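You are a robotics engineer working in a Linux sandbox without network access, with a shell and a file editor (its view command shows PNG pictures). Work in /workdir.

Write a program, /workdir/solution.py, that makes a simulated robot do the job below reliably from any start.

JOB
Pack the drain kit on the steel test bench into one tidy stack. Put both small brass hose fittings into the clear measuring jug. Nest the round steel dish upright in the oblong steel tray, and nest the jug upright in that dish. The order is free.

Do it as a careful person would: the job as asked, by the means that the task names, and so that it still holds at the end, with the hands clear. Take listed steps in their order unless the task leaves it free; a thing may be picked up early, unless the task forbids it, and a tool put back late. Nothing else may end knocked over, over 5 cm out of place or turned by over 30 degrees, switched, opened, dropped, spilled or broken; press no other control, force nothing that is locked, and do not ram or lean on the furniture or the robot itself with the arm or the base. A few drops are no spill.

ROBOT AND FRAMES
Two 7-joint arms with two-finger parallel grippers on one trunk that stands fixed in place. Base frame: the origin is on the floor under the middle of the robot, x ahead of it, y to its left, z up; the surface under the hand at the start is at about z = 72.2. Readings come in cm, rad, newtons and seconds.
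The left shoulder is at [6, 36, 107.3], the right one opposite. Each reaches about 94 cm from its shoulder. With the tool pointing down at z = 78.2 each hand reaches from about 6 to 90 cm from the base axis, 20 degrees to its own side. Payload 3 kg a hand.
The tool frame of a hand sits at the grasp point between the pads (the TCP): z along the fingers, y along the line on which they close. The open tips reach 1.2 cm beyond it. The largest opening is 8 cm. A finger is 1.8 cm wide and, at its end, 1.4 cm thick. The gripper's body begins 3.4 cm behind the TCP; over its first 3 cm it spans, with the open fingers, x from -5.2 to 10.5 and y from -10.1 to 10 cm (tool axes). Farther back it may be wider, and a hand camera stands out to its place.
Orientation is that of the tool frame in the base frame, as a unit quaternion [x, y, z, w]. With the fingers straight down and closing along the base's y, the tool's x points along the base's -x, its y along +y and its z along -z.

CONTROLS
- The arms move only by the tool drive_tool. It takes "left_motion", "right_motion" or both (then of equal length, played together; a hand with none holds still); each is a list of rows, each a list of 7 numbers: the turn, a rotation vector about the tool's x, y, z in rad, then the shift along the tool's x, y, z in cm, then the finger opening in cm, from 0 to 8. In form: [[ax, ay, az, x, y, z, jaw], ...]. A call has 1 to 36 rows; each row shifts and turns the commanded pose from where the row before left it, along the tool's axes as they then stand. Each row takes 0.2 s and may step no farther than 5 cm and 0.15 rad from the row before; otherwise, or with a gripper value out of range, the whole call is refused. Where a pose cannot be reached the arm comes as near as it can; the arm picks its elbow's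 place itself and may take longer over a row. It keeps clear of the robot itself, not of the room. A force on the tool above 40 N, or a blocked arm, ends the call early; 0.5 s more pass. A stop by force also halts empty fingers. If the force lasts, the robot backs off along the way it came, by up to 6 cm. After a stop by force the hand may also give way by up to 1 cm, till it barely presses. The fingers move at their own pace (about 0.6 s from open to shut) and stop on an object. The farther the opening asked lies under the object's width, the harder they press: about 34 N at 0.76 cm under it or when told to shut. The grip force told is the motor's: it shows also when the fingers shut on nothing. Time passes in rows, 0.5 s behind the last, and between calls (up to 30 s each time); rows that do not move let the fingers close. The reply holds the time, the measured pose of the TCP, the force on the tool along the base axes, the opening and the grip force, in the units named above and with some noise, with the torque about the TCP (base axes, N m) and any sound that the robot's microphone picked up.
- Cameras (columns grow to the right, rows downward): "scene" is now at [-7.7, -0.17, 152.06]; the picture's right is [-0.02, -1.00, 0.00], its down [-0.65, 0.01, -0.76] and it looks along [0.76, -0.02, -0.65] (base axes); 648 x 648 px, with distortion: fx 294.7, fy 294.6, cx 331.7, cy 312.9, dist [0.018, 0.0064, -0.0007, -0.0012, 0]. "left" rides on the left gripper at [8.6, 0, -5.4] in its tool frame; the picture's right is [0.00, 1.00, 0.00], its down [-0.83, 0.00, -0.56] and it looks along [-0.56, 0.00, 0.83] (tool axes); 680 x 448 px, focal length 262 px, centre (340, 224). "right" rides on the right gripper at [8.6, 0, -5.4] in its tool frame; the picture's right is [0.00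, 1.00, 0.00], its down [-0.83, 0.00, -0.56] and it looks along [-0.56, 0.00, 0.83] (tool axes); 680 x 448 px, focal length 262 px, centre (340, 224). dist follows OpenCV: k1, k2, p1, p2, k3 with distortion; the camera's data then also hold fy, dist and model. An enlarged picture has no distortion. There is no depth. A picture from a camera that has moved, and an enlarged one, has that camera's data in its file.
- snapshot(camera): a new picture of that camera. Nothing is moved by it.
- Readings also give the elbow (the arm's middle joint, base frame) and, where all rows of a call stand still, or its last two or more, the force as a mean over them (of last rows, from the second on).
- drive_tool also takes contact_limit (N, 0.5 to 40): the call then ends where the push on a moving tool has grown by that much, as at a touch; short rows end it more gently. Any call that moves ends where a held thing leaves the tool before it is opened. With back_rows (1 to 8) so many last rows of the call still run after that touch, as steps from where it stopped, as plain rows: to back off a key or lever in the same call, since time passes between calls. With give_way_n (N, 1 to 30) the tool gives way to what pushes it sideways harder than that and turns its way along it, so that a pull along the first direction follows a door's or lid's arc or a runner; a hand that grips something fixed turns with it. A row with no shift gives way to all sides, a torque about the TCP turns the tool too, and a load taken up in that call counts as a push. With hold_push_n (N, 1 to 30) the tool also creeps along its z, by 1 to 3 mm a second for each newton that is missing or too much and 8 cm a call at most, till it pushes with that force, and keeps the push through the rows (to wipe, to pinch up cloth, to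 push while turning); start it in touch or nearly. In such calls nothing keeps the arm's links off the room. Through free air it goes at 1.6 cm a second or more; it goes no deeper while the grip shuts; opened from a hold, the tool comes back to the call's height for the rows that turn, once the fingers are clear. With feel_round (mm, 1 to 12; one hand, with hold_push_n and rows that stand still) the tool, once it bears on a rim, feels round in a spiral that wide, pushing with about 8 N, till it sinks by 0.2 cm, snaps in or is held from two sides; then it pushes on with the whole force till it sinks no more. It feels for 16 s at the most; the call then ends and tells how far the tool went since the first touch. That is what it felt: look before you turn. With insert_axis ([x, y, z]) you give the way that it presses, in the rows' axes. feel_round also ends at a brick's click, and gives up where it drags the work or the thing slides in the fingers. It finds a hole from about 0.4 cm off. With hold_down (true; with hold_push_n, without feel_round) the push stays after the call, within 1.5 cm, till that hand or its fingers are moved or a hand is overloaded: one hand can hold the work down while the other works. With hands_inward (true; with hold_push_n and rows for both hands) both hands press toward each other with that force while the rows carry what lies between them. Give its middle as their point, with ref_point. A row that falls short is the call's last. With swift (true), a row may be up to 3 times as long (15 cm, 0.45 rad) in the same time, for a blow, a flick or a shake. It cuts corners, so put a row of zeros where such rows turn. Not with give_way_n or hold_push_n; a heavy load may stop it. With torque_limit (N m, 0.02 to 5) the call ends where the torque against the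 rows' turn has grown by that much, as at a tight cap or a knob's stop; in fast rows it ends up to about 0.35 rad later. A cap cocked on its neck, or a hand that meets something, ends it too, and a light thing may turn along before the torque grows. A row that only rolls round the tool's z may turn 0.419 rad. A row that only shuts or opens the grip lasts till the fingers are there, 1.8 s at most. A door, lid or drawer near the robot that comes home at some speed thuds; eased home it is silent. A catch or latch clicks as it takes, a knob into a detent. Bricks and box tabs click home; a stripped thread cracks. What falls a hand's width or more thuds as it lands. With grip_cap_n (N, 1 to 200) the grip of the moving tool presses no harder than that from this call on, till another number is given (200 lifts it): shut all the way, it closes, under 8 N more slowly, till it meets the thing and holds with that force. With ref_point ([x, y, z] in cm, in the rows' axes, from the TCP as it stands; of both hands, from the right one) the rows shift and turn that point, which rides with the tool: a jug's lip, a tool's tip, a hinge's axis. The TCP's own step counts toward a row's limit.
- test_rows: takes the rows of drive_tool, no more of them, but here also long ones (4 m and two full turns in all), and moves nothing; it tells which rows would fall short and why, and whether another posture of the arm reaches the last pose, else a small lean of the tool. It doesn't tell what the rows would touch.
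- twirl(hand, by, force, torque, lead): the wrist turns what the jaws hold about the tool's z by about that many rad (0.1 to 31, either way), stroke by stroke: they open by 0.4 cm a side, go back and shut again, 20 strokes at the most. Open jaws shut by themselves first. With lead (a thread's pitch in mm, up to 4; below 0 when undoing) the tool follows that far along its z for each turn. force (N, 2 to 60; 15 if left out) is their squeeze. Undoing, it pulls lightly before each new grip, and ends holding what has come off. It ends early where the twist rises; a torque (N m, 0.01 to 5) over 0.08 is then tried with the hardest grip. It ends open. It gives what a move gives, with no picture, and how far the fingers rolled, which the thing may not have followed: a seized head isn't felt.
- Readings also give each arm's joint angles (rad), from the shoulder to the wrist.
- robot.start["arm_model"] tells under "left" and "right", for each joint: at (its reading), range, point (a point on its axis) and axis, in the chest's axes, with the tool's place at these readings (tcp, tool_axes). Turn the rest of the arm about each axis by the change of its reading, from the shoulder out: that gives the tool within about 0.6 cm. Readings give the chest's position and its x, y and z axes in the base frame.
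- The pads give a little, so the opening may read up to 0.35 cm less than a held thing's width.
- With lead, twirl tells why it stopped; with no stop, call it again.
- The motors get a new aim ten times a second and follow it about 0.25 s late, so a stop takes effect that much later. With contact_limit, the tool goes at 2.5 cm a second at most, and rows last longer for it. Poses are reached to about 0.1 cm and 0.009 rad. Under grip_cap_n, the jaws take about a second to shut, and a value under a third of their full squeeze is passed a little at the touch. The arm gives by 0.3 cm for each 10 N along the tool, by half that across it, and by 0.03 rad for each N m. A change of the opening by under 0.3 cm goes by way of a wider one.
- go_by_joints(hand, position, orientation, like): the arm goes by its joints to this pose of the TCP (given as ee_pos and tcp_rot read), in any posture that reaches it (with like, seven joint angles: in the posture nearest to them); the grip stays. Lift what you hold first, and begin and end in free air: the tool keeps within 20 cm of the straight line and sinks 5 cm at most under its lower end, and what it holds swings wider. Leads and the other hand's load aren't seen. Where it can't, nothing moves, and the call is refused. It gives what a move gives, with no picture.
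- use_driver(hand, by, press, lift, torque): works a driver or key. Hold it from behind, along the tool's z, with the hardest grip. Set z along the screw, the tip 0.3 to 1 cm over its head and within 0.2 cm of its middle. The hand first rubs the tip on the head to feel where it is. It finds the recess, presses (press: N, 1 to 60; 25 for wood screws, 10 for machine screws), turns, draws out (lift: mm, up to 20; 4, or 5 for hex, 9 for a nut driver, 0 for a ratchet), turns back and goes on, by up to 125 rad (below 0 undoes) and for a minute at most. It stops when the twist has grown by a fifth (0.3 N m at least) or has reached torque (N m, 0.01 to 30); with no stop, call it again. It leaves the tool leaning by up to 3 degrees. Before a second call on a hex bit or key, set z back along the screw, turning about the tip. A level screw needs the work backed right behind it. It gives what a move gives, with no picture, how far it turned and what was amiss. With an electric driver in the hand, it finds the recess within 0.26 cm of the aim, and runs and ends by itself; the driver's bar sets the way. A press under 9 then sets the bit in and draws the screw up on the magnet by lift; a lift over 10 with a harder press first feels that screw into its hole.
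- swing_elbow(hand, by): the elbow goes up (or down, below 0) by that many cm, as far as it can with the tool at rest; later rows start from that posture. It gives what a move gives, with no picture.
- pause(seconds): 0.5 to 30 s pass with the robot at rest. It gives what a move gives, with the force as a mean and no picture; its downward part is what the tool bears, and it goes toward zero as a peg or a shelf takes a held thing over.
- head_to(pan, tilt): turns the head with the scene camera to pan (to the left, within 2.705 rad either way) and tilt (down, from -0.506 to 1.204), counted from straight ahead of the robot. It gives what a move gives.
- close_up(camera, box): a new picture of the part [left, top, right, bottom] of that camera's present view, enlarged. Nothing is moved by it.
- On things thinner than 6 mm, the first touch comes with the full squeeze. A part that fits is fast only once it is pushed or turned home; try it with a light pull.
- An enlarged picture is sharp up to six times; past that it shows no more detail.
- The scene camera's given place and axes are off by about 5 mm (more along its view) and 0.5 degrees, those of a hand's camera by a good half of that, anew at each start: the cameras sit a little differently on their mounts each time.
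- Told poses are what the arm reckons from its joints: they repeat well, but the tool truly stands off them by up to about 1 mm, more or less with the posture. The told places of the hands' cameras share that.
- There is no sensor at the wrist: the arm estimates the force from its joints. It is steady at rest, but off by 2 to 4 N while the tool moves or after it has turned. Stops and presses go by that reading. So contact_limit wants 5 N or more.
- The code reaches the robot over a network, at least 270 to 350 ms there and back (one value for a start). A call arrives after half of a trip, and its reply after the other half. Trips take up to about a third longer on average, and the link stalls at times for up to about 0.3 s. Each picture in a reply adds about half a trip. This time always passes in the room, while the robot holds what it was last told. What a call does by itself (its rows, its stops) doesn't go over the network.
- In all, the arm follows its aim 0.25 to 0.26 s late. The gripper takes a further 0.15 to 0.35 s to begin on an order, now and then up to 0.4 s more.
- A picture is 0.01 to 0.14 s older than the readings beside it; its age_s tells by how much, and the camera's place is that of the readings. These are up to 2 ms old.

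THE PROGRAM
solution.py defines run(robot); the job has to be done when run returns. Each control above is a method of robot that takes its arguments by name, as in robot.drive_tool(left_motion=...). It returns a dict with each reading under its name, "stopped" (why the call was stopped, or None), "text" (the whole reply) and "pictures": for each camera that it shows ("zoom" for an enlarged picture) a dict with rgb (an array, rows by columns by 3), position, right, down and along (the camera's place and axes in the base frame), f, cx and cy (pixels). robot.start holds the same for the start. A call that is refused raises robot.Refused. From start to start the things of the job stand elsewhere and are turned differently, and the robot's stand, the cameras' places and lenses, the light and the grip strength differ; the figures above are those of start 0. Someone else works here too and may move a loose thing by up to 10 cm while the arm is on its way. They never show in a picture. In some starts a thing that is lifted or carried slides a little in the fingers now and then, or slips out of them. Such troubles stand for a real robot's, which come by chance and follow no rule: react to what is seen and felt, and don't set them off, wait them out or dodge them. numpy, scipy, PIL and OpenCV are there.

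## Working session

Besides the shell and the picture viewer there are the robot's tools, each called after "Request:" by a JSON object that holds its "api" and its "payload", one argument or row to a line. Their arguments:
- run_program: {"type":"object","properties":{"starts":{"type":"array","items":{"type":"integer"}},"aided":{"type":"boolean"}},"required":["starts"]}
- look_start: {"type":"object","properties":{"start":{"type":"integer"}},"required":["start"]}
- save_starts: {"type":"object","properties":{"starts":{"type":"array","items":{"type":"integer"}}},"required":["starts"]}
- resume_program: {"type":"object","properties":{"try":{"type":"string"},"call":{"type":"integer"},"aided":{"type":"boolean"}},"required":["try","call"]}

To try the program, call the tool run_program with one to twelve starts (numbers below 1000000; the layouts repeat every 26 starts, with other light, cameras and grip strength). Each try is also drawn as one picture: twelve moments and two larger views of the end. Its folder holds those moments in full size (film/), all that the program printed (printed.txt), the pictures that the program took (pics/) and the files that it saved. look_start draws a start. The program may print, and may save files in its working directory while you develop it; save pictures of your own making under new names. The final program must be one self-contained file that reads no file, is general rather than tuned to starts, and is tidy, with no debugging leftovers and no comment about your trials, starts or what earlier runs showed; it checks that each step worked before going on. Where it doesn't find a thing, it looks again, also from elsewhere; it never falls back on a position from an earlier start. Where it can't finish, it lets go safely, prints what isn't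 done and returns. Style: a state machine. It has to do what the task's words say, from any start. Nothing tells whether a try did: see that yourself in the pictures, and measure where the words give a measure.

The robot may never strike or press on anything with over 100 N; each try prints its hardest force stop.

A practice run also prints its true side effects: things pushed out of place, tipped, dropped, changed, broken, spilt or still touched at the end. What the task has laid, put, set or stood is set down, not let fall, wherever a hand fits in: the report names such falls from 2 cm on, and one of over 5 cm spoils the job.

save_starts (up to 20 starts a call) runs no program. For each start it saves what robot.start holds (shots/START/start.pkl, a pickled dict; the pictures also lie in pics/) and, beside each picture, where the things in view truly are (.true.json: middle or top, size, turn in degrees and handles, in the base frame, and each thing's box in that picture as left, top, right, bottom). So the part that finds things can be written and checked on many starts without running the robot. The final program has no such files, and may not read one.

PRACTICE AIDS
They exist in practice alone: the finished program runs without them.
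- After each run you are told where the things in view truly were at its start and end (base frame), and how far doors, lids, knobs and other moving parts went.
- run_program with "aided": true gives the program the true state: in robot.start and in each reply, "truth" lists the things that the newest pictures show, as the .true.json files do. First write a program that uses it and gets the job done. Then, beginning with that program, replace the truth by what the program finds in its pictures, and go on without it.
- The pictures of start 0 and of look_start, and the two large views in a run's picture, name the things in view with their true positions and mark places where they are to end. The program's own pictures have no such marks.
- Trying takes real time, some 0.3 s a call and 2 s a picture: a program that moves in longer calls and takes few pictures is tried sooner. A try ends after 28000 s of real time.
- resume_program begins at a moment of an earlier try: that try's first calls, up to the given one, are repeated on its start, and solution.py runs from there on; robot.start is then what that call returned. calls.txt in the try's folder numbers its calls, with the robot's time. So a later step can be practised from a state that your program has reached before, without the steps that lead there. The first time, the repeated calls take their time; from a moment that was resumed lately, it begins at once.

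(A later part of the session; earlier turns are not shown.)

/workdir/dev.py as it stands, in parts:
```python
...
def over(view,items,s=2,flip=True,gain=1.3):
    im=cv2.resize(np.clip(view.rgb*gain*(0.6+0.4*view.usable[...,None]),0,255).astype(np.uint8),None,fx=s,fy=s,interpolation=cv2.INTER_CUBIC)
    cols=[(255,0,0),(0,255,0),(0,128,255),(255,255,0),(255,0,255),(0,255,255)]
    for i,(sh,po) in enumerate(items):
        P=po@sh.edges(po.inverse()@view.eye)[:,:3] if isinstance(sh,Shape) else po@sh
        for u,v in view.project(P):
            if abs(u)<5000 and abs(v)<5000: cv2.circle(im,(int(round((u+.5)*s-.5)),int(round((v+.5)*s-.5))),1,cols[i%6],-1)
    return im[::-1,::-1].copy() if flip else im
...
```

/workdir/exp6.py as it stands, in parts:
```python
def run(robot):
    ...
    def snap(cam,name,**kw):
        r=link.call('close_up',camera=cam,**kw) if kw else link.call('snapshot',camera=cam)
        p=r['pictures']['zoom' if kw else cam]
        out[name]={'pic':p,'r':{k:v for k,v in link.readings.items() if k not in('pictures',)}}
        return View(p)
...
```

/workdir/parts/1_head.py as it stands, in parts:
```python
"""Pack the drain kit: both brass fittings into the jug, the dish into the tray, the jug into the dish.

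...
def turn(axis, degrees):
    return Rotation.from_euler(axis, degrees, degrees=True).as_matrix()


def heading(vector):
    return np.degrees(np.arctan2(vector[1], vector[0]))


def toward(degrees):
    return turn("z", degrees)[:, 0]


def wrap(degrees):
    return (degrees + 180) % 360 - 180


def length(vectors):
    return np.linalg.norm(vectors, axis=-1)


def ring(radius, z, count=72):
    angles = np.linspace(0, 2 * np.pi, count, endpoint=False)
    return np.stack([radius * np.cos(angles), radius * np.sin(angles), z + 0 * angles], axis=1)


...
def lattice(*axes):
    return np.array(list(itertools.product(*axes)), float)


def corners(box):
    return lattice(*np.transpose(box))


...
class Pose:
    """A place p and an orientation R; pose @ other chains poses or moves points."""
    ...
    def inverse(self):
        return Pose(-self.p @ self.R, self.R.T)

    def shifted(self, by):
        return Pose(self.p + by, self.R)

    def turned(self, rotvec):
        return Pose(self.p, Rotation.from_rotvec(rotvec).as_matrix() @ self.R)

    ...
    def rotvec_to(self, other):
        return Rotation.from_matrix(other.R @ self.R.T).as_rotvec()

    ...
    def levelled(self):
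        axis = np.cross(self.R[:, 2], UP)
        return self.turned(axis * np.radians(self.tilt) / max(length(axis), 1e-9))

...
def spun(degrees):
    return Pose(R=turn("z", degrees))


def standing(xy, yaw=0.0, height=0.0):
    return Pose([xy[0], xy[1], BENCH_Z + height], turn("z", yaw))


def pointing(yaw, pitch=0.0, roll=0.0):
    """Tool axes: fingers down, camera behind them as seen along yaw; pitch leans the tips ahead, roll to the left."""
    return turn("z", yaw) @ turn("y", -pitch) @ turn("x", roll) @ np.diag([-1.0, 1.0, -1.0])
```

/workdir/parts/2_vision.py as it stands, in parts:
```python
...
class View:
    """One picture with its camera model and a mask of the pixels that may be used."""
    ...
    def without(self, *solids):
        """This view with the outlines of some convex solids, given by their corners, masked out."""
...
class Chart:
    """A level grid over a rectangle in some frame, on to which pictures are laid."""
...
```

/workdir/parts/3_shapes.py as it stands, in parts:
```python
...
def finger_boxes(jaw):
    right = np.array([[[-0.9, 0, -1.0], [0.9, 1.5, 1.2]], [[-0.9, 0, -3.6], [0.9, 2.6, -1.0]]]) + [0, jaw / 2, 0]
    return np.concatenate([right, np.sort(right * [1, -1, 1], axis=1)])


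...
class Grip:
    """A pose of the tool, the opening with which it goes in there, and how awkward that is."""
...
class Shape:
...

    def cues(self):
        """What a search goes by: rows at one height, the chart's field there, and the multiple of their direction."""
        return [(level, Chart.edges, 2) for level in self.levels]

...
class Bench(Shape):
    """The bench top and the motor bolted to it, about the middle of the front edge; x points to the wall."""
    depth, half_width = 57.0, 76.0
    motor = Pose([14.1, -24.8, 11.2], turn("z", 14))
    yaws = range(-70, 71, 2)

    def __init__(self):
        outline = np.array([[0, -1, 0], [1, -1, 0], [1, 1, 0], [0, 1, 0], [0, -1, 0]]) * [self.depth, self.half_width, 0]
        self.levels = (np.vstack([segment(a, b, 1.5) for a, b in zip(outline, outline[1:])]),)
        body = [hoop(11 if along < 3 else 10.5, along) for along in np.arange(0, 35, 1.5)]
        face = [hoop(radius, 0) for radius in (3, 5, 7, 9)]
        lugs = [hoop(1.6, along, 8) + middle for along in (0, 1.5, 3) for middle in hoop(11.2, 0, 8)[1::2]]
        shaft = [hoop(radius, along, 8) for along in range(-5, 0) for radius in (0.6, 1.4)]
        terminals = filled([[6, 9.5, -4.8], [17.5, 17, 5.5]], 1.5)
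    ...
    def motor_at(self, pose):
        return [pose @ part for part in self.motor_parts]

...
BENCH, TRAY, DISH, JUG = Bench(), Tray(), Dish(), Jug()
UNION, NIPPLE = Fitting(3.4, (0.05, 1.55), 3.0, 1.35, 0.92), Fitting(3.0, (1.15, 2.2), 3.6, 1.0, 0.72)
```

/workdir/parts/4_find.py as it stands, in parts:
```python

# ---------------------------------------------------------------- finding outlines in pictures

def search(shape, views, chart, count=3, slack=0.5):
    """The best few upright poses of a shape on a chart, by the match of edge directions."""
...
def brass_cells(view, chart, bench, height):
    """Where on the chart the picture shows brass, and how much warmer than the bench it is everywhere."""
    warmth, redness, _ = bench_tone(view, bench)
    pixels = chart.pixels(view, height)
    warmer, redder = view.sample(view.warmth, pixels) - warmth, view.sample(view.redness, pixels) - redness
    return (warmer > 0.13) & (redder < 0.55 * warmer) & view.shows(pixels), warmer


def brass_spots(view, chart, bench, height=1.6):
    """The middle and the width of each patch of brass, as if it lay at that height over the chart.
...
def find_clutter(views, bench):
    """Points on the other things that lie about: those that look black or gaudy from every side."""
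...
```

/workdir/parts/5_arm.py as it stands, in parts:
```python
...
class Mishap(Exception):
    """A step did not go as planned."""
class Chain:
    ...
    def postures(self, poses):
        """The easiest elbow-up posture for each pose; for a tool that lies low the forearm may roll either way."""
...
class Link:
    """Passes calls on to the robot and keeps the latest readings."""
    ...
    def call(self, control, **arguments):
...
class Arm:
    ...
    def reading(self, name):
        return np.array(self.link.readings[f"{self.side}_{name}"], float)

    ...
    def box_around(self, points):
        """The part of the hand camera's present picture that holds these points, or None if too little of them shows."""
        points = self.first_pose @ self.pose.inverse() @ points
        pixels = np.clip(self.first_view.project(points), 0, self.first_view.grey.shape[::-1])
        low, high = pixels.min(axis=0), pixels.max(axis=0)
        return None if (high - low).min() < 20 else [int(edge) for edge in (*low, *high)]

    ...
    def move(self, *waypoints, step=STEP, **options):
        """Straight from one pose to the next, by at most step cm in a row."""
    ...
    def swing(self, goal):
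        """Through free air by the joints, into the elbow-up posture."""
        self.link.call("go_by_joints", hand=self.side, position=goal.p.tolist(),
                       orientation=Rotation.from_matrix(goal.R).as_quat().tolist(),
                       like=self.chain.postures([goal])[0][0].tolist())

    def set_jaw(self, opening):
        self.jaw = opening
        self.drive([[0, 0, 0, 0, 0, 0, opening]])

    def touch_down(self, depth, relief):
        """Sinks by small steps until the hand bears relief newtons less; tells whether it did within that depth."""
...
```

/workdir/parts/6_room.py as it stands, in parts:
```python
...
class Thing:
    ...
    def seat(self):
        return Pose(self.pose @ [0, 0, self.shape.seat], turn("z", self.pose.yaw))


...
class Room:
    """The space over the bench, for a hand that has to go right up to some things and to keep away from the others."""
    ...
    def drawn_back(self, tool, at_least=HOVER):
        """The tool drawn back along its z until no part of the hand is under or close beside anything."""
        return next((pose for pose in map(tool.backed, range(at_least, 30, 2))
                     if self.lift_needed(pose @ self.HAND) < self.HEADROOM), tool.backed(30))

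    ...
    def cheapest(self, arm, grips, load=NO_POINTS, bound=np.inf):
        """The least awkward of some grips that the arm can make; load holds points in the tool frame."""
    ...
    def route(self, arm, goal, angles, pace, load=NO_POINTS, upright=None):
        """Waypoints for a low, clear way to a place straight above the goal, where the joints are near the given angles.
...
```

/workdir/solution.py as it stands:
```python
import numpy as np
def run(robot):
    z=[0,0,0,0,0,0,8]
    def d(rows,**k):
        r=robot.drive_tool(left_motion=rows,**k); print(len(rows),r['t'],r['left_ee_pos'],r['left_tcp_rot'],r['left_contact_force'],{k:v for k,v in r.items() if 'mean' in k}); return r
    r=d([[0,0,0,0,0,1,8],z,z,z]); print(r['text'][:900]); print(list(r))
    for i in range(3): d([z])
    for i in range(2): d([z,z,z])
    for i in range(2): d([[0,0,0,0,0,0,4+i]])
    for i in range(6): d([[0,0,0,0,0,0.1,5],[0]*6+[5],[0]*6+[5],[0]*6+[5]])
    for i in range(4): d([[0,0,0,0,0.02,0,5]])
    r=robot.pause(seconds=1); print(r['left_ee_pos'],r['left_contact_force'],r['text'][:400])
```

```bash
cd /workdir && cat > parts/7_scene.py <<'EOF'


# ---------------------------------------------------------------- keeping track of the things

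def on_bench(pose):
    return pose.tilt < 5 and pose.height < 1.0


def apart(one, other):
    return length((one.p - other.p)[:2])


class Scene:
    """What is known of the bench and the things on it, and the looking that keeps it up to date."""
    FITTING_WIDTH = 2.4

    def __init__(self, link, arms):
        self.link, self.arms = link, arms
        self.bench, self.clutter = None, NO_POINTS
        self.tray, self.dish, self.jug = Thing("tray", TRAY), Thing("dish", DISH), Thing("jug", JUG)
        self.vessels, self.loose_fittings = [self.jug, self.dish, self.tray], []

    def room(self, near=(), without=(), unsure=()):
        others = [thing for thing in self.vessels + self.loose_fittings if thing.pose and thing not in (*near, *without)]
        return Room(self.bench, self.clutter, near, others, unsure)

    def view(self, picture, camera):
        """A picture with the robot's own arms masked out."""
        solids = [[arm.pose @ corners(box) for box in finger_boxes(arm.gap)] if arm.side == camera else arm.solids()
                  for arm in self.arms]
        return View(picture).without(*solids[0], *solids[1])

    def snapshot(self, camera):
        return self.view(self.link.call("snapshot", camera=camera)["pictures"][camera], camera)

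    def close_up(self, arm, thing, margin=2.5):
        box = arm.box_around(np.vstack([thing.skin + offset for offset in ring(margin, 0, 6)]))
        if box is None:
            return self.snapshot(arm.side)
        return self.view(self.link.call("close_up", camera=arm.side, box=box)["pictures"]["zoom"], arm.side)

    def uncovered(self, view, thing):
        """The view without the motor and without the vessels that may stand in or over this one."""
        above = self.vessels[:self.vessels.index(thing)]
        return view.without(*BENCH.motor_at(self.bench), *(other.skin for other in above if other.pose))

    def find_bench(self, views):
        guess = search(BENCH, views, Chart(standing((0, 0)), (-20, -140), (160, 160), 1.0), 1, 1.0)[0]
        return self.settle_bench(guess, views)

    def settle_bench(self, guess, views):
        """Refines the bench's pose; tells whether the pictures bear it out."""
        matches = {slide: fit(BENCH, guess @ Pose([0, slide, 0]), views, (2, 3, 0.1, 0.1, 0.1, 2), (2.5, 1.5, 1, 0.7))
                   for slide in (-8, -4, 0, 4, 8)}
        best = matches[max(matches, key=lambda slide: matches[slide].share - 0.005 * abs(slide))]
        self.bench = standing(best.pose.p, best.pose.yaw)
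        return best.share > BENCH.good_share

    def expected(self, thing):
        """Where a vessel is likely to be: where it was, and for a dish at the tray also slipped in at either side."""
        if thing.pose is None:
            return []
        if thing is self.dish and self.tray.pose and apart(thing.pose, self.tray.pose) < 5:
            slipped = [self.tray.pose @ Pose([1.8 * side, 0, 1.35], turn("y", -14 * side)) for side in (1, -1)]
            return [thing.pose, self.tray.seat, *slipped]
        return [thing.pose]

    def match(self, thing, view, guesses):
        """The best fit from any of these guesses; what nearly stands on the bench is taken to stand there."""
        best = max((fit(thing.shape, guess, [view], ON_BENCH if on_bench(guess) and thing is not self.dish else LOOSE)
                    for guess in guesses), key=lambda match: match.score)
        if on_bench(best.pose):
            best = fit(thing.shape, standing(best.pose.p, best.pose.yaw), [view])
            best.pose = standing(best.pose.p, best.pose.yaw)
        return best

    def search_near(self, thing, view, distance):
        heights = {0.0} if on_bench(thing.pose) else {0.0, min(thing.pose.height, 4.0)}
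        half = np.full(2, distance + thing.shape.reach)
        return [pose for height in heights
                for pose in search(thing.shape, [view], Chart(standing(thing.pose.p, 0, height), -half, half, 0.3), 3, 0.4)]

    def confirm(self, arm, thing, afresh=False):
        """Looks closely where a vessel should be; tells whether it is there, and takes over its pose if so."""
        view = self.uncovered(self.close_up(arm, thing), thing)
        match = self.match(thing, view, self.expected(thing) + (self.search_near(thing, view, 3) if afresh else []))
        found = match.share > thing.shape.good_share and match.seen > 0.2
        if found:
            thing.pose = match.pose
        return found

    def pick_out(self, thing, candidates):
        """Has the arms look closely at their likeliest candidates for a vessel until one holds up."""
        known = thing.pose
        for arm, match in sorted(candidates, key=lambda candidate: -candidate[1].score)[:3]:
            thing.pose = match.pose
            if self.confirm(arm, thing, afresh=True):
                return
        thing.pose = known
        raise Mishap(f"the {thing.name} is not to be seen")

    def look(self, arm, thing):
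        if thing in self.loose_fittings:
            self.look_at_fitting(arm, thing)
        elif not self.confirm(arm, thing):
            view = self.uncovered(self.snapshot(arm.side), thing)
            self.pick_out(thing, [(arm, self.match(thing, view, [guess])) for guess in self.search_near(thing, view, 14)])

    def look_in_hand(self, arm, thing, hold):
        """Finds how a vessel hangs in the fingers; hold is the tool's pose in the vessel's frame, so far as known."""
        thing.pose = arm.pose @ hold.inverse()
        view = self.close_up(arm, thing)
        matches = [fit(thing.shape, arm.pose @ thing.shape.sagging(hold, share).inverse(), [view], IN_HAND,
                       (0.8, 0.5, 0.3, 0.2, 0.12), hold.p) for share in (0, 1)]
        best = max(matches, key=lambda match: match.share)
        if best.share < 0.7 * thing.shape.good_share:
            raise Mishap(f"the {thing.name} does not hang in the hand as it should")
        thing.pose = best.pose

    def brass(self, view, chart):
        """The places of patches that are wide enough for a fitting and lie outside the jug, widest first."""
        inside = JUG.foot_radius + 2 * self.jug.pose.height
        spots = sorted(brass_spots(view, chart, self.bench), key=lambda spot: -spot[1])
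        return [Pose(place) for place, width in spots
                if width > self.FITTING_WIDTH and apart(Pose(place), self.jug.pose) > inside]

    def look_at_fitting(self, arm, fitting):
        others = [other for other in self.loose_fittings if other is not fitting]
        spots = [spot for spot in self.brass(self.snapshot(arm.side), Chart(standing(fitting.pose.p), (-15, -15), (15, 15), 0.12))
                 if all(apart(spot, other.pose) > 2.5 for other in others)]
        if not spots:
            raise Mishap("a fitting is no longer where it was")
        fitting.pose = standing(min(spots, key=lambda spot: apart(spot, fitting.pose)).p, fitting.pose.yaw)
        view, chart = self.close_up(arm, fitting), Chart(standing(fitting.pose.p), (-3.5, -3.5), (3.5, 3.5), 0.08)
        match, shape = max(((fit(shape, guess, [view], reaches=(0.3, 0.2, 0.12)), shape) for shape in (UNION, NIPPLE)
                            for guess in search(shape, [view], chart, 2, 0.15)), key=lambda entry: entry[0].score)
        if match.score > shape.good_share and apart(match.pose, fitting.pose) < 1.2:
            fitting.shape, fitting.pose = shape, standing(match.pose.p, match.pose.yaw)

    def brass_in_jug(self, arm):
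        """The area of brass that shows on the jug's floor."""
        chart = Chart(Pose(self.jug.pose.p), (-6, -6), (6, 6), 0.1)
        brass = ndimage.binary_opening(brass_cells(self.snapshot(arm.side), chart, self.bench, 2.0)[0], iterations=2)
        return (brass & (length(chart.points - self.jug.pose.p) < 6)).sum() * chart.cell ** 2

    def survey(self, overview):
        """Finds everything anew with both hands' cameras; overview is a picture from the head."""
        views = {arm: self.snapshot(arm.side) for arm in self.arms}
        if not self.settle_bench(self.bench, list(views.values())):
            self.bench = None
            raise Mishap("the bench is not where it seemed to be")
        chart = Chart(self.bench, (-8, -84), (65, 84), 0.4)
        for thing in self.vessels:
            clear = {arm: self.uncovered(view, thing) for arm, view in views.items()}
            guesses = self.expected(thing) + search(thing.shape, clear.values(), chart, 4)
            self.pick_out(thing, [max(((arm, self.match(thing, view, [guess])) for arm, view in clear.items()),
                                      key=lambda candidate: candidate[1].score) for guess in guesses])
        chart = Chart(self.bench, (-2, -BENCH.half_width), (BENCH.depth, BENCH.half_width), 0.15)
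        self.loose_fittings = []
        for view in views.values():
            for spot in self.brass(view, chart):
                if all(apart(spot, fitting.pose) > 3 for fitting in self.loose_fittings):
                    self.loose_fittings.append(Thing("fitting", UNION, standing(spot.p)))
        clutter = find_clutter([view.without(*BENCH.motor_at(self.bench)) for view in (*views.values(), overview)], self.bench)
        known = np.vstack([self.bench @ BENCH.skin, *(thing.skin for thing in self.vessels + self.loose_fittings)])
        self.clutter = clutter[KDTree(known).query(clutter)[0] > 2]
EOF
cat > parts/8_job.py <<'EOF'


# ---------------------------------------------------------------- the job

class Job:
    """A state machine: each state does one step, checks it, and returns the state that comes next."""
    LOOKOUTS = ((4, 45, -3), (12, 56, 10), (2, 30, -18))
    MOST_MISHAPS, MOST_STEPS = 12, 250
    EASY = 8.0

    def __init__(self, robot):
        self.link = Link(robot)
        self.arms = [Arm(self.link, side) for side in ("left", "right")]
        self.scene = Scene(self.link, self.arms)
        self.overview = None           # a picture of the bench from the head
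        self.thing = None              # what is being moved
        self.receiver = None           # what it goes into; None sets it aside on the bench
        self.keep_from = None          # the place from which a thing that is set aside has to keep away
        self.plan = None               # the grip that is under way, to take the thing or to let it go
        self.hold = None               # the tool's pose in the thing's frame, while it is held
        self.failed = []               # tool poses that came to nothing
        self.packed, self.brass_area = 0, 0.0
        self.surveys = self.mishaps = 0

    def run(self):
        state = self.first_look
        for _ in range(self.MOST_STEPS):
            try:
                state = state()
            except Mishap as mishap:
                print(f"{state.__name__}: {mishap}")
                self.mishaps += 1
                state = self.recover
            if state is None or self.mishaps > self.MOST_MISHAPS:
                break
        self.wind_up()

    # ---- what is left to do

    @property
    def arm(self):
        return self.plan.arm

    @property
    def has_fitting(self):
        return isinstance(self.thing.shape, Fitting)

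    @staticmethod
    def nested(thing, receiver, off_centre):
        return bool(thing.pose and receiver.pose and thing.pose.tilt < 6 and apart(thing.pose, receiver.pose) < off_centre
                    and abs(thing.pose.height - receiver.seat.height) < 1.2)

    @property
    def dish_done(self):
        return self.nested(self.scene.dish, self.scene.tray, 2.5)

    @property
    def jug_done(self):
        return self.nested(self.scene.jug, self.scene.dish, 2.0)

    # ---- planning

    def shunned(self, tool):
        return 3 * sum(length(tool.p - old.p) < 1.5 and length(tool.rotvec_to(old)) < 0.2 for old in self.failed)

    def plan_release(self, arm, thing, receiver, hold, staying=False):
        """The best way to let go of a thing that is held so; staying prefers the way that it is turned now."""
        scene, fitting = self.scene, isinstance(thing.shape, Fitting)
        holds = [grip.tool for grip in thing.shape.grips[2:7]] if fitting and receiver else [hold]
        under = [other for other in scene.vessels if receiver and other is not thing and apart(other.pose, receiver.pose) < 5]
        room = scene.room(near=under, without=[thing])
        grips = []
        for place, cost in [(receiver.seat, 0)] if receiver else self.spare_places(room, thing):
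            for yaw in range(-180, 180, 15 if receiver else 45):
                for held in holds:
                    tool = Pose(place.p) @ spun(thing.pose.yaw + yaw) @ held
                    crosswise = (receiver is scene.tray) * ((tool.p - place.p) @ place.R[:, 0] / DISH.radius) ** 2
                    turning = staying * min(1.5, 3 * length(arm.pose.rotvec_to(tool)))
                    leaning = fitting * ((180 - tool.tilt) / 15) ** 2 * bool(receiver)
                    grips.append(Grip(tool, thing.shape.let_go, cost + 2 * crosswise + turning + leaning))
        return room.cheapest(arm, grips, NO_POINTS if fitting and receiver else hold.inverse() @ thing.shape.skin)

    def spare_places(self, room, thing):
        """Free places on the bench, the cheaper the nearer they are to the thing and to both shoulders."""
        places = []
        for spot in room.free_spots(min(thing.shape.reach, DISH.radius)):
            stretch = max(length(spot - arm.chain.shoulder) for arm in self.arms)
            cost = (apart(Pose(spot), thing.pose) / 20 + max(0, stretch - 78) / 3
                    + max(0, 30 - apart(Pose(spot), self.keep_from)) / 2)
            places.append((Pose(spot), cost))
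        return sorted(places, key=lambda place: place[1])[:30]

    def plan_pick(self, thing, receiver, arms, without=(), staying=False):
        """The best grip on a thing with which the same arm can go on to put it into the receiver."""
        room, shape, best = self.scene.room(near=[thing], without=without), thing.shape, None
        for arm in arms:
            grips, release = [], None
            for grip in shape.grips:
                if receiver and not (release and isinstance(shape, Fitting)):
                    release = self.plan_release(arm, thing, receiver, shape.sagging(grip.tool))
                    if release is None and isinstance(shape, Fitting):
                        break
                    if release is None:
                        continue
                for side, cost in shape.sides:
                    tool = thing.pose @ spun(side) @ grip.tool
                    turning = staying * min(2.0, (length(arm.pose.rotvec_to(tool)) / 0.8) ** 2)
                    onward = release.cost if receiver else 0
                    grips.append(Grip(tool, grip.jaw, grip.cost + cost + onward + turning + self.shunned(tool)))
            best = room.cheapest(arm, grips, bound=best.cost if best else np.inf) or best
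        return best

    def take_on(self, thing, receiver, plan, keep_from=None):
        self.thing, self.receiver, self.plan = thing, receiver, plan
        self.keep_from = keep_from or thing.pose
        print(f"the {plan.arm.side} hand takes the {thing.name} to the {receiver.name if receiver else 'side'}")
        return self.approach

    def work_out(self, things, receiver):
        """Takes on the easiest of some things, or first clears the way, or first hands it over to the other arm."""
        plans = [(self.plan_pick(thing, receiver, self.arms), thing) for thing in things]
        plan, thing = min(plans, key=lambda entry: entry[0].cost if entry[0] else np.inf)
        if plan is None or plan.cost > self.EASY:
            for blocker in (self.scene.jug, self.scene.dish):
                if blocker is not thing and on_bench(blocker.pose) and apart(blocker.pose, thing.pose) < 27:
                    freed = self.plan_pick(thing, None, self.arms, without=[blocker])
                    aside = freed and (plan is None or freed.cost + 4 < plan.cost) and self.plan_pick(blocker, None, self.arms)
                    if aside:
                        return self.take_on(blocker, None, aside, keep_from=thing.pose)
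        if plan:
            return self.take_on(thing, receiver, plan)
        hold = thing.shape.sagging(thing.shape.grips[0].tool)
        in_reach = receiver and any(self.plan_release(arm, thing, receiver, hold) for arm in self.arms)
        thing = thing if in_reach or not receiver or not on_bench(receiver.pose) else receiver
        plan = self.plan_pick(thing, None, self.arms)
        if plan is None:
            raise Mishap(f"no hand can get at the {thing.name}")
        return self.take_on(thing, None, plan)

    # ---- moves that several states share

    def travel(self, arm, goal, angles):
        """With an empty hand, over everything."""
        far = apart(arm.pose, goal) > 6
        room = self.scene.room(unsure=[thing for thing in self.scene.vessels if thing.pose and far])
        arm.move(*room.route(arm, goal, angles, pace=3.0))
        if length(arm.pose.p - goal.p) > 0.5:
            arm.move(goal, **Arm.GENTLY)

    def park(self, arm):
        if length(arm.pose.p - arm.home.p) < 2:
            return
        if self.scene.bench and arm.pose.height < 33:
            self.travel(arm, arm.home, arm.chain.postures([arm.home])[0][0])
        else:
            arm.swing(arm.home)

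    def check_hold(self):
        """Makes sure that the thing is still held, and finds how it hangs."""
        low, high = self.thing.shape.held_gap
        if not low < self.arm.gap < high:
            raise Mishap(f"the {self.thing.name} is not in the fingers")
        if self.has_fitting:
            self.thing.pose = self.arm.pose @ self.hold.inverse()
        else:
            self.scene.look_in_hand(self.arm, self.thing, self.hold)
            self.hold = self.thing.pose.inverse() @ self.arm.pose

    def let_go(self):
        arm = self.arm
        arm.set_jaw(min(8.0, max(self.thing.shape.let_go, arm.gap + 0.8)))
        self.hold = None
        arm.move(self.scene.room().drawn_back(arm.pose), step=1.5)

    # ---- states

    def first_look(self):
        views = {camera: self.scene.view(picture, camera) for camera, picture in self.link.readings["pictures"].items()}
        self.overview = views["scene"]
        return self.survey if self.scene.find_bench(list(views.values())) else self.seek_bench

    def seek_bench(self):
        for arm in self.arms:
            self.park(arm)
        views = [self.scene.snapshot(arm.side) for arm in self.arms]
        for pan in (-0.5, 0.5, 0.0):
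            self.link.call("head_to", pan=pan, tilt=0.75)
            views.append(self.scene.snapshot("scene"))
        self.overview = views[-1]
        self.scene.find_bench(views)
        return self.survey

    def survey(self):
        """Both hands look over the bench, each time from other places."""
        if self.scene.bench is None:
            return self.seek_bench
        inward, *along = self.LOOKOUTS[self.surveys % len(self.LOOKOUTS)]
        self.surveys += 1
        for arm in self.arms:
            self.park(arm)
        for arm, y in zip(self.arms, along):
            arm.swing(self.scene.bench @ Pose([inward, y, 38], pointing(0)))
        self.scene.survey(self.overview)
        return self.choose

    def choose(self):
        scene = self.scene
        if self.packed < 2 and scene.loose_fittings:
            return self.work_out(scene.loose_fittings, scene.jug)
        if self.packed < 2 and self.mishaps < self.MOST_MISHAPS / 2:
            raise Mishap("a fitting is not to be seen")
        if not self.dish_done and apart(scene.jug.pose, scene.dish.pose) < DISH.radius:
            return self.work_out([scene.jug], None)
        if not self.dish_done:
            return self.work_out([scene.dish], scene.tray)
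        if not self.jug_done:
            return self.work_out([scene.jug], scene.dish)
        return None

    def approach(self):
        """Goes over the thing, looks at it from close by, and plans the grip anew."""
        arm = self.arm
        for other in self.arms:
            if other is not arm:
                self.park(other)
        arm.jaw = self.plan.jaw
        self.travel(arm, self.plan.hover, self.plan.angles)
        self.scene.look(arm, self.thing)
        plan = self.plan_pick(self.thing, self.receiver, [arm], staying=True)
        if plan is None or plan.cost > max(self.EASY, self.plan.cost + 4):
            return self.choose
        self.plan = plan
        settled = length(plan.hover.p - arm.pose.p) < 5 and length(arm.pose.rotvec_to(plan.hover)) < 0.7
        return self.grasp if settled else self.approach

    def grasp(self):
        arm, low, high = self.arm, *self.thing.shape.held_gap
        arm.jaw = self.plan.jaw
        self.failed.append(self.plan.tool)
        arm.move(self.plan.hover, **Arm.GENTLY)
        arm.move(self.plan.tool, **Arm.GENTLY)
        arm.set_jaw(0)
        if not low < arm.gap < high:
            raise Mishap(f"the fingers did not close on the {self.thing.name}")
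        self.hold = self.thing.pose.inverse() @ arm.pose
        return self.lift

    def lift(self):
        arm = self.arm
        clear = self.scene.room(without=[self.thing]).drawn_back(arm.pose, 4) if self.has_fitting else arm.pose.shifted(4 * UP)
        arm.move(clear, step=1.0)
        self.check_hold()
        self.failed.pop()
        self.plan = self.plan_release(arm, self.thing, self.receiver, self.hold) or self.no_release()
        return self.carry

    def no_release(self):
        raise Mishap(f"the {self.thing.name} cannot be put there as it is held")

    def carry(self):
        """Takes the thing to just above where it goes, looks there, and comes back to this until both agree."""
        arm, thing, receiver = self.arm, self.thing, self.receiver
        far = apart(arm.pose, self.plan.tool) > 3
        room = self.scene.room(without=[thing], unsure=[receiver] if receiver else [])
        arm.move(*room.route(arm, self.plan.tool, self.plan.angles, 1.8, self.hold.inverse() @ thing.shape.skin,
                             None if self.has_fitting else self.hold.inverse()), step=2.0)
        self.check_hold()
        if receiver:
            self.scene.look(arm, receiver)
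        self.plan = self.plan_release(arm, thing, receiver, self.hold, staying=True) or self.no_release()
        if apart(arm.pose, self.plan.tool) > 1.0 or length(arm.pose.rotvec_to(self.plan.tool)) > 0.06:
            return self.carry
        if receiver is self.scene.jug:
            return self.drop_in
        return self.perch if receiver is self.scene.tray else self.set_down

    def drop_in(self):
        """No hand fits into the jug: the fingers go as deep into it as they can."""
        arm, scene = self.arm, self.scene
        arm.move(Pose([*self.plan.tool.p[:2], arm.pose.p[2]], self.plan.tool.R), self.plan.tool, **Arm.GENTLY)
        self.check_hold()
        scene.loose_fittings.remove(self.thing)
        self.let_go()
        area = scene.brass_in_jug(arm)
        if area < 3:
            raise Mishap("the fitting does not show in the jug")
        self.packed, self.brass_area = self.packed + 1, area
        return self.choose

    def perch(self):
        """The dish rests on the tray's long walls with little to spare, so it is centred just above them."""
        arm, scene = self.arm, self.scene
        goal = self.plan.tool
        for _ in range(4):
            arm.move(goal.shifted(2.0 * UP), **Arm.GENTLY)
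            goal = scene.perch_for(arm, self.hold)
            self.hold = scene.dish.pose.inverse() @ arm.pose
            if apart(arm.pose, goal) < 0.2 and length(arm.pose.rotvec_to(goal)) < 0.025:
                break
        else:
            raise Mishap("the dish does not come to rest over the tray")
        arm.move(goal.shifted(0.5 * UP), **Arm.GENTLY)
        arm.move(goal.shifted(0.05 * UP), **Arm.GENTLY)
        return self.release

    def set_down(self):
        self.arm.move(self.plan.tool.shifted(0.9 * UP), **Arm.GENTLY)
        self.arm.touch_down(1.8, 2.0)
        return self.release

    def release(self):
        self.thing.pose = self.arm.pose @ self.hold.inverse()
        self.let_go()
        self.scene.look(self.arm, self.thing)
        return self.choose

    def recover(self):
        """Sets aside what is still held, or draws the empty hand back and looks everything over."""
        if self.plan is None:
            return self.survey
        arm, (low, high) = self.arm, self.thing.shape.held_gap
        if self.hold and low < arm.gap < high:
            if self.receiver:
                self.receiver, self.keep_from = None, self.receiver.pose
                self.plan = self.plan_release(arm, self.thing, None, self.hold) or self.no_release()
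                return self.carry
            self.put_down_here()
        elif self.hold:
            self.thing.pose = (arm.pose @ self.hold.inverse()).levelled()
        plan, self.plan, self.hold = self.plan, None, None
        arm.set_jaw(max(plan.jaw, arm.gap))
        arm.move(self.scene.room().drawn_back(arm.pose, 4), step=1.5)
        return self.survey

    def put_down_here(self):
        """Lowers the held thing until it bears on something."""
        try:
            self.arm.move(self.arm.pose.shifted((1 - self.arm.pose.height) * UP), step=0.5, contact_limit=8)
        except Mishap:
            self.thing.pose = self.arm.pose @ self.hold.inverse()

    def wind_up(self):
        """Lets go safely, takes the hands away and tells what is not done."""
        try:
            if self.hold:
                self.put_down_here()
                self.let_go()
            for arm in self.arms:
                self.park(arm)
        except Mishap as mishap:
            print(f"wind_up: {mishap}")
        left = [what for what, done in (("both fittings into the jug", self.packed == 2), ("the dish into the tray", self.dish_done),
                                        ("the jug into the dish", self.jug_done)) if not done]
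        print("Not done: " + "; ".join(left) if left else "The drain kit is packed.")


def run(robot):
    Job(robot).run()
EOF
python - <<'EOF'
p='/workdir/parts/3_shapes.py'; s=open(p).read()
s=s.replace('''    def cues(self):
        """What a search goes by''','''    def sagging(self, hold, share=1):
        """A tool pose in the thing's frame as it becomes when the thing droops from the fingers."""
        return hold.turned(share * np.radians(self.sag) * toward(heading(hold.p) + 90))

    def cues(self):
        """What a search goes by''')
s=s.replace("    yaws = range(-70, 71, 2)\n","    yaws, good_share = range(-70, 71, 2), 0.15\n")
open(p,'w').write(s)
p='/workdir/parts/6_room.py'; s=open(p).read()
s=s.rstrip('\n')+'''

    def free_spots(self, radius):
        """Places on the bench with room around them for a thing of that radius."""
        spots = self.bench @ lattice(np.arange(max(6, radius), 35, 2.5), np.arange(-40, BENCH.half_width - 10, 2.5), [0])
        taken = KDTree(np.vstack([self.firm, self.vague])[:, :2])
        return spots[taken.query(spots[:, :2])[0] > radius + 2.5]
'''
open(p,'w').write(s)
p='/workdir/parts/7_scene.py'; s=open(p).read()
s=s.replace('''    def brass(self, view''','''    def perch_for(self, arm, hold):
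        """The tool pose that sets the held dish level on the middle of the tray, both measured in one picture."""
        self.dish.pose = arm.pose @ hold.inverse()
        view, reaches = self.snapshot(arm.side), (0.6, 0.4, 0.25, 0.15, 0.1)
        dish = fit(DISH, self.dish.pose, [view], IN_HAND, reaches, hold.p)
        self.dish.pose = dish.pose
        tray = fit(TRAY, self.tray.pose, [view.without(self.dish.skin)], LEVEL, reaches)
        if dish.share < DISH.good_share or tray.share < TRAY.good_share:
            raise Mishap("the dish and the tray do not show well enough together")
        return Pose(tray.pose.p + TRAY.seat * UP, dish.pose.levelled().R) @ dish.pose.inverse() @ arm.pose

    def brass(self, view''')
open(p,'w').write(s)
EOF
cat > debug.py <<'EOF'


# ======== debug only
import time as _time, pickle as _pickle
np.set_printoptions(precision=2,suppress=True,linewidth=200)
_T={}; _N=[0]; _LOG=[]
def _fmt(p): return f"{p.p} y{p.yaw:.0f} t{p.tilt:.1f}"
def _true(name):
    t=_T.get({'tray':'drip tray','dish':'steel parts dish','jug':'jug'}.get(name,name))
    if not t: return None
    if name=='tray': return np.array(t['top'])-[0,0,0.4],t['yaw'],0
    if name=='dish': return np.array(t['centre'])-[0,0,2.1],t['yaw'],t['tilt']
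    return np.array(t['top'])-[0,0,0.4],t['yaw'],_T.get('measuring jug',{}).get('tilt')
def _err(thing,pose=None):
    pose=pose or thing.pose
    if thing.name=='fitting':
        c=[_T[k] for k in _T if k.startswith('brass')]
        if not c: return ''
        t=min(c,key=lambda t:length(np.array(t['centre'])[:2]-pose.p[:2]))
        return f"{t['name'][11:]} err {pose.p[:2]-t['centre'][:2]} dyaw {(pose.yaw-t['yaw'])%60-30:.0f} tilt {t['tilt']}"
    t=_true(thing.name)
    if t is None: return ''
    p=pose@[0,0,2.1]-[0,0,2.1] if thing.name=='dish' else pose.p
    return f"err {p-t[0]} truetilt {t[2]}"+(f" dyaw {wrap(pose.yaw-t[1]):.1f}" if thing.name!='dish' else '')
_call=Link.call
def _c(self,control,**a):
    _N[0]+=1
    r=_call(self,control,**a)
    for t in r.get('truth') or []: _T[t['name']]=t
    if r.get('pictures'):
        _LOG.append((_N[0],control,a,{k:v for k,v in self.readings.items() if k not in('pictures','text','arm_model')},{k:{kk:vv for kk,vv in p.items() if kk!='rgb'} for k,p in r['pictures'].items()}))
        _pickle.dump(_LOG,open('log.pkl','wb'))
    return r
Link.call=_c
def _wrap(cls,name,after):
    f=getattr(cls,name)
    def g(self,*a,**k):
        r=f(self,*a,**k); after(self,r,*a,**k); return r
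    g.__name__=name; setattr(cls,name,g)
_fit=fit; _last=[]
def fit(*a,**k):
    m=_fit(*a,**k); _last.append((a[0],m)); del _last[:-40]; return m
def _best(shape,n): 
    m=max([m for s,m in _last[-n:] if s is shape or (isinstance(s,Fitting) and isinstance(shape,Fitting))],key=lambda m:m.score); return f"sh {m.share:.2f} seen {m.seen:.2f}"
_wrap(Scene,'confirm',lambda s,r,arm,th,afresh=False: print(f"   #{_N[0]} confirm {th.name} {r} {_best(th.shape,1 if on_bench(th.pose) else 4)} {_fmt(th.pose)} {_err(th)}"))
_wrap(Scene,'look_in_hand',lambda s,r,arm,th,hold: print(f"   #{_N[0]} in hand {th.name} {_best(th.shape,2)} {_fmt(th.pose)} {_err(th)} gap {arm.gap}"))
_wrap(Scene,'look_at_fitting',lambda s,r,arm,th: print(f"   #{_N[0]} fitting {'U' if th.shape is UNION else 'N'} {_best(th.shape,4)} {th.pose.p[:2]} {_err(th)}"))
_wrap(Scene,'settle_bench',lambda s,r,g,v: print(f"   #{_N[0]} bench {_best(BENCH,5)} {_fmt(s.bench)}"))
_wrap(Scene,'brass_in_jug',lambda s,r,arm: print(f"   #{_N[0]} brass area {r:.1f}"))
_wrap(Scene,'survey',lambda s,r,o: print(f"   fittings {[(f.pose.p[:2],_err(f)) for f in s.loose_fittings]} clutter {len(s.clutter)}"))
def _perch(s,r,arm,hold):
    d,t=_last[-2][1],_last[-1][1]; rel=t.pose.inverse()@(d.pose@[0,0,2.1]); o=''
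    if _true('tray') and _true('dish'):
        tt,dd=_true('tray'),_true('dish'); o=f"true {(dd[0]+[0,0,2.1]-tt[0])@turn('z',t.pose.yaw)} tilt {dd[2]}"
    print(f"   #{_N[0]} perch sh {d.share:.2f}/{t.share:.2f} seen {t.seen:.2f} rel {rel} tilt {d.pose.tilt:.1f} {o} cam {(t.pose.inverse()@(arm.pose@[8.6,0,-5.4]))} trayh {t.pose.height:.2f}")
_wrap(Scene,'perch_for',_perch)
_td=Arm.touch_down
def _t(self,*a):
    F=[]; d=self.drive
    def dd(rows,**k): d(rows,**k); F.append(round(float(self.reading('mean force')[2]),1))
    self.drive=dd
    try: r=_td(self,*a)
    finally: del self.drive
    print(f"   touch {r} {F}"); return r
Arm.touch_down=_t
def _state(name):
    f=getattr(Job,name)
    def g(self):
        t=_time.process_time(); p=self.plan; o=''
        if p and name in('approach','grasp','carry','drop_in','perch','set_down'):
            o=f"{p.arm.side} cost {p.cost:.1f} {p.tool.p} lean {180-p.tool.tilt:.0f} yaw {heading(-p.tool.R[:,0]):.0f} jaw {p.jaw:.1f} j {p.angles}"
        elif p: o=f"gap {p.arm.gap} F {p.arm.reading('contact_force')} at {p.arm.pose.p} j {p.arm.reading('joint angles')}"
        print(f"#{_N[0]} t{self.link.readings['t']:.0f} {name} {o}")
        return f(self)
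    g.__name__=name; setattr(Job,name,g)
for _n in 'first_look seek_bench survey choose approach grasp lift carry drop_in perch set_down release recover wind_up'.split():
    if hasattr(Job,_n): _state(_n)
EOF
cat > build.sh <<'EOF'
#!/bin/bash
cd /workdir; cat parts/[0-9]*.py > solution.py
[ "$1" = final ] || cat debug.py >> solution.py
python -m py_compile solution.py && wc -l solution.py
EOF
chmod +x build.sh; ./build.sh
```

```text
1490 solution.py
```

Request:
{"api": "run_program", "payload": {
  "starts": [0],
  "aided": true
}}

```text
start 0: the program ran to its end; ended at 862 s after 517 calls; force stops 0; side effects: none; picture: runs/023_start0/film.png
truly, at the start (base frame, cm): brass hose nipple middle [58.5, -46.9, 73.9], turned -159.0 degrees; jug top [57.0, -8.8, 72.6], turned -86.0 degrees; brass hose union middle [60.6, 14.2, 73.7], turned 102.0 degrees; steel parts dish middle [80.8, 35.2, 74.3], turned 6.0 degrees; drip tray top [83.9, 17.3, 72.6], turned 89.0 degrees; measuring jug middle [57.1, -10.3, 79.4], turned -86.0 degrees; parts dish top [80.8, 35.2, 73.6], turned 6.0 degrees
truly, at the end (base frame, cm): brass hose nipple middle [58.5, -46.9, 73.9], turned -159.0 degrees; jug top [57.0, -8.8, 72.6], turned -86.0 degrees; brass hose union middle [56.3, -7.9, 74.1], turned -56.0 degrees; steel parts dish middle [80.8, 35.2, 74.3], turned 6.0 degrees; drip tray top [83.9, 17.3, 72.6], turned 89.0 degrees; measuring jug middle [57.1, -10.3, 79.4], turned -86.0 degrees; parts dish top [80.8, 35.2, 73.6], turned 6.0 degrees
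truly, parts that move: motor shaft turns from 0 (shut) to 360 (open) degrees: 0 at the start, 0 to 0 on the way, 0 at the end; drive isolator turns from 0 (shut) to 90 (open) degrees: 0 at the start, 0 to 0 on the way, 0 at the end
 dyaw 2.5
#493 t818 carry right cost 0.5 [56.79 -8.59 84.3 ] lean 0 yaw -53 jaw 4.6 j [0.49 0.19 0.   2.07 0.   0.89 1.41]
   #495 confirm jug True sh 0.40 seen 0.83 [56.77 -8.58 72.2 ] y-80 t0.0 err [-0.23  0.22  0.  ] truetilt 0 dyaw 5.6
#495 t821 carry right cost 0.3 [56.77 -8.58 84.3 ] lean 0 yaw -58 jaw 4.6 j [0.5  0.18 0.   2.07 0.   0.89 1.51]
   #497 confirm jug True sh 0.44 seen 0.86 [56.79 -8.59 72.2 ] y-79 t0.0 err [-0.21  0.21  0.  ] truetilt 0 dyaw 7.1
#497 t824 carry right cost 0.4 [56.79 -8.59 84.3 ] lean 0 yaw -63 jaw 4.6 j [0.49 0.19 0.   2.07 0.   0.89 1.6 ]
   #499 confirm jug True sh 0.40 seen 0.87 [56.81 -8.6  72.2 ] y-85 t0.0 err [-0.19  0.2   0.  ] truetilt 0 dyaw 1.1
#499 t827 carry right cost 0.5 [56.81 -8.6  84.3 ] lean 0 yaw -54 jaw 4.6 j [0.49 0.19 0.   2.07 0.   0.89 1.43]
   #501 confirm jug True sh 0.44 seen 0.83 [56.79 -8.61 72.2 ] y-82 t0.0 err [-0.21  0.19  0.  ] truetilt 0 dyaw 4.2
#501 t830 carry right cost 0.3 [56.79 -8.61 84.3 ] lean 0 yaw -59 jaw 4.6 j [0.49 0.18 0.   2.07 0.   0.89 1.53]
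   #503 confirm jug True sh 0.39 seen 0.87 [56.81 -8.58 72.2 ] y-80 t0.0 err [-0.19  0.22  0.  ] truetilt 0 dyaw 5.9
#503 t833 carry right cost 0.5 [56.81 -8.58 84.3 ] lean 0 yaw -64 jaw 4.6 j [0.49 0.19 0.   2.07 0.   0.89 1.62]
   #505 confirm jug True sh 0.41 seen 0.87 [56.82 -8.61 72.2 ] y-85 t0.0 err [-0.18  0.19  0.  ] truetilt 0 dyaw 0.9
#505 t836 carry right cost 0.5 [56.82 -8.61 84.3 ] lean 0 yaw -54 jaw 4.6 j [0.49 0.19 0.   2.07 0.   0.89 1.44]
   #507 confirm jug True sh 0.37 seen 0.84 [56.78 -8.57 72.2 ] y-82 t0.0 err [-0.22  0.23  0.  ] truetilt 0 dyaw 3.6
#507 t839 carry right cost 0.3 [56.78 -8.57 84.3 ] lean 0 yaw -60 jaw 4.6 j [0.5  0.19 0.   2.07 0.   0.89 1.55]
   #509 confirm jug True sh 0.43 seen 0.86 [56.81 -8.6  72.2 ] y-82 t0.0 err [-0.19  0.2   0.  ] truetilt 0 dyaw 4.3
#509 t842 carry right cost 0.5 [56.81 -8.6  84.3 ] lean 0 yaw -51 jaw 4.6 j [0.49 0.19 0.   2.07 0.   0.89 1.38]
   #511 confirm jug True sh 0.40 seen 0.82 [56.8 -8.6 72.2] y-83 t0.0 err [-0.2  0.2  0. ] truetilt 0 dyaw 2.9
#511 t845 carry right cost 0.3 [56.8 -8.6 84.3] lean 0 yaw -56 jaw 4.6 j [0.49 0.19 0.   2.07 0.   0.89 1.47]
   #513 confirm jug True sh 0.43 seen 0.84 [56.79 -8.61 72.2 ] y-83 t0.0 err [-0.21  0.19  0.  ] truetilt 0 dyaw 3.2
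#513 t848 wind_up gap 3.35 F [ 0.2  1.8 -0.4] at [56.79 -8.61 90.63] j [ 0.54  0.31 -0.04  2.12  0.02  0.72  1.46]
Not done: both fittings into the jug; the dish into the tray; the jug into the dish
```

```bash
cd /workdir; wc -l parts/*.py debug.py; head -30 runs/023_start0/printed.txt | cut -c1-220
```

```text
  124 parts/1_head.py
   91 parts/2_vision.py
  216 parts/3_shapes.py
  167 parts/4_find.py
  149 parts/5_arm.py
  131 parts/6_room.py
  177 parts/7_scene.py
  358 parts/8_job.py
   77 debug.py
 1490 total
#0 t0 first_look 
   #0 bench sh 0.35 seen 1.72 [ 50.65 -34.16  72.2 ] y0 t0.0
#0 t0 survey 
   #6 bench sh 0.38 seen 1.48 [ 50.79 -34.2   72.2 ] y-0 t0.0
   #7 confirm jug True sh 0.49 seen 1.00 [56.85 -8.6  72.2 ] y-84 t0.0 err [-0.15  0.2   0.  ] truetilt 0 dyaw 2.2
   #8 confirm dish True sh 0.83 seen 1.00 [80.7  35.01 72.2 ] y-0 t0.0 err [-0.1  -0.19  0.  ] truetilt 0
   #9 confirm tray True sh 0.72 seen 1.00 [83.2  17.58 72.2 ] y89 t0.0 err [-0.7   0.28  0.  ] truetilt 0 dyaw 0.4
   fittings [(array([60.55, 14.11]), 'union err [-0.05 -0.09] dyaw -12 tilt 0'), (array([ 58.09, -46.87]), 'nipple err [-0.41  0.03] dyaw 9 tilt 0')] clutter 829
#9 t13 choose 
the right hand takes the fitting to the jug
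#9 t13 approach right cost 0.0 [60.55 14.11 74.  ] lean 0 yaw 90 jaw 5.2 j [ 0.74  0.82  0.    1.34  0.    0.99 -0.83]
   #14 fitting U sh 0.61 seen 1.00 [60.4 14.1] union err [-0.2 -0.1] dyaw 1 tilt 0
#14 t36 grasp right cost 0.1 [60.4 14.1 74. ] lean 0 yaw 103 jaw 5.2 j [ 0.74  0.81  0.    1.35  0.    0.98 -1.05]
#17 t48 lift gap 3.33 F [1.2 0.6 2.9] at [60.37 14.08 74.02] j [ 0.52  1.1   0.31  1.25 -0.38  0.85 -0.87]
lift: the fitting is not in the fingers
#18 t50 recover gap 0.0 F [ 0.7 -2.  -0.8] at [60.38 14.12 77.97] j [ 0.51  1.02  0.33  1.29 -0.37  0.89 -0.87]
#20 t53 survey 
   #25 bench sh 0.45 seen 1.08 [ 50.84 -34.18  72.2 ] y-0 t0.0
   #26 confirm jug True sh 0.54 seen 0.96 [56.5  -8.91 72.2 ] y-84 t0.0 err [-0.5  -0.11  0.  ] truetilt 0 dyaw 1.9
   #27 confirm dish True sh 0.83 seen 1.00 [80.71 35.06 72.2 ] y-0 t0.0 err [-0.09 -0.14  0.  ] truetilt 0
   #28 confirm tray True sh 0.79 seen 1.00 [83.3  17.53 72.2 ] y89 t0.0 err [-0.6   0.23  0.  ] truetilt 0 dyaw 0.2
   fittings [(array([61.06, 13.13]), 'union err [-0.14 -0.07] dyaw -7 tilt 0'), (array([ 58.19, -47.18]), 'nipple err [-0.31 -0.28] dyaw 9 tilt 0')] clutter 672
#28 t67 choose 
the right hand takes the fitting to the jug
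#28 t67 approach right cost 0.0 [61.06 13.13 74.  ] lean 0 yaw 90 jaw 5.2 j [ 0.73  0.81  0.    1.36  0.    0.98 -0.84]
   #33 fitting U sh 0.59 seen 1.00 [60.98 13.09] union err [-0.22 -0.11] dyaw 0 tilt 0
#33 t89 grasp right cost 0.8 [60.98 13.09 74.  ] lean 0 yaw 87 jaw 5.2 j [ 0.73  0.8   0.    1.36  0.    0.98 -0.79]
#36 t102 lift gap 3.35 F [-0.5 -1.5 -0.2] at [61.   13.17 74.07] j [ 0.55  1.08  0.24  1.27 -0.3   0.82 -0.65]
#37 t103 carry right cost 0.0 [56.5  -8.91 84.3 ] lean 0 yaw 67 jaw 4.6 j [ 0.49  0.17  0.    2.08  0.    0.88 -0.68]
   #39 confirm jug True sh 0.50 seen 0.91 [56.76 -8.87 72.2 ] y-83 t0.0 err [-0.24 -0.07  0.  ] truetilt 0 dyaw 2.9
```

```bash
cd /workdir && python - <<'EOF'
p='/workdir/parts/8_job.py'; s=open(p).read()
s=s.replace("tool = Pose(place.p) @ spun(thing.pose.yaw + yaw) @ held","tool = Pose(place.p) @ spun(heading(arm.pose.R[:, 1]) - heading(held.R[:, 1]) + yaw) @ held")
s=s.replace('''        state = self.first_look
        for _ in range(self.MOST_STEPS):
            try:
                state = state()
''','''        state, history = self.first_look, []
        for _ in range(self.MOST_STEPS):
            history.append(state)
            try:
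                if history[-6:] == 6 * [state]:
                    raise Mishap("it does not settle")
                state = state()
''').replace("MOST_MISHAPS, MOST_STEPS = 12, 250","MOST_MISHAPS, MOST_STEPS = 12, 160")
open(p,'w').write(s)
EOF
./build.sh
```

```text
1493 solution.py
```

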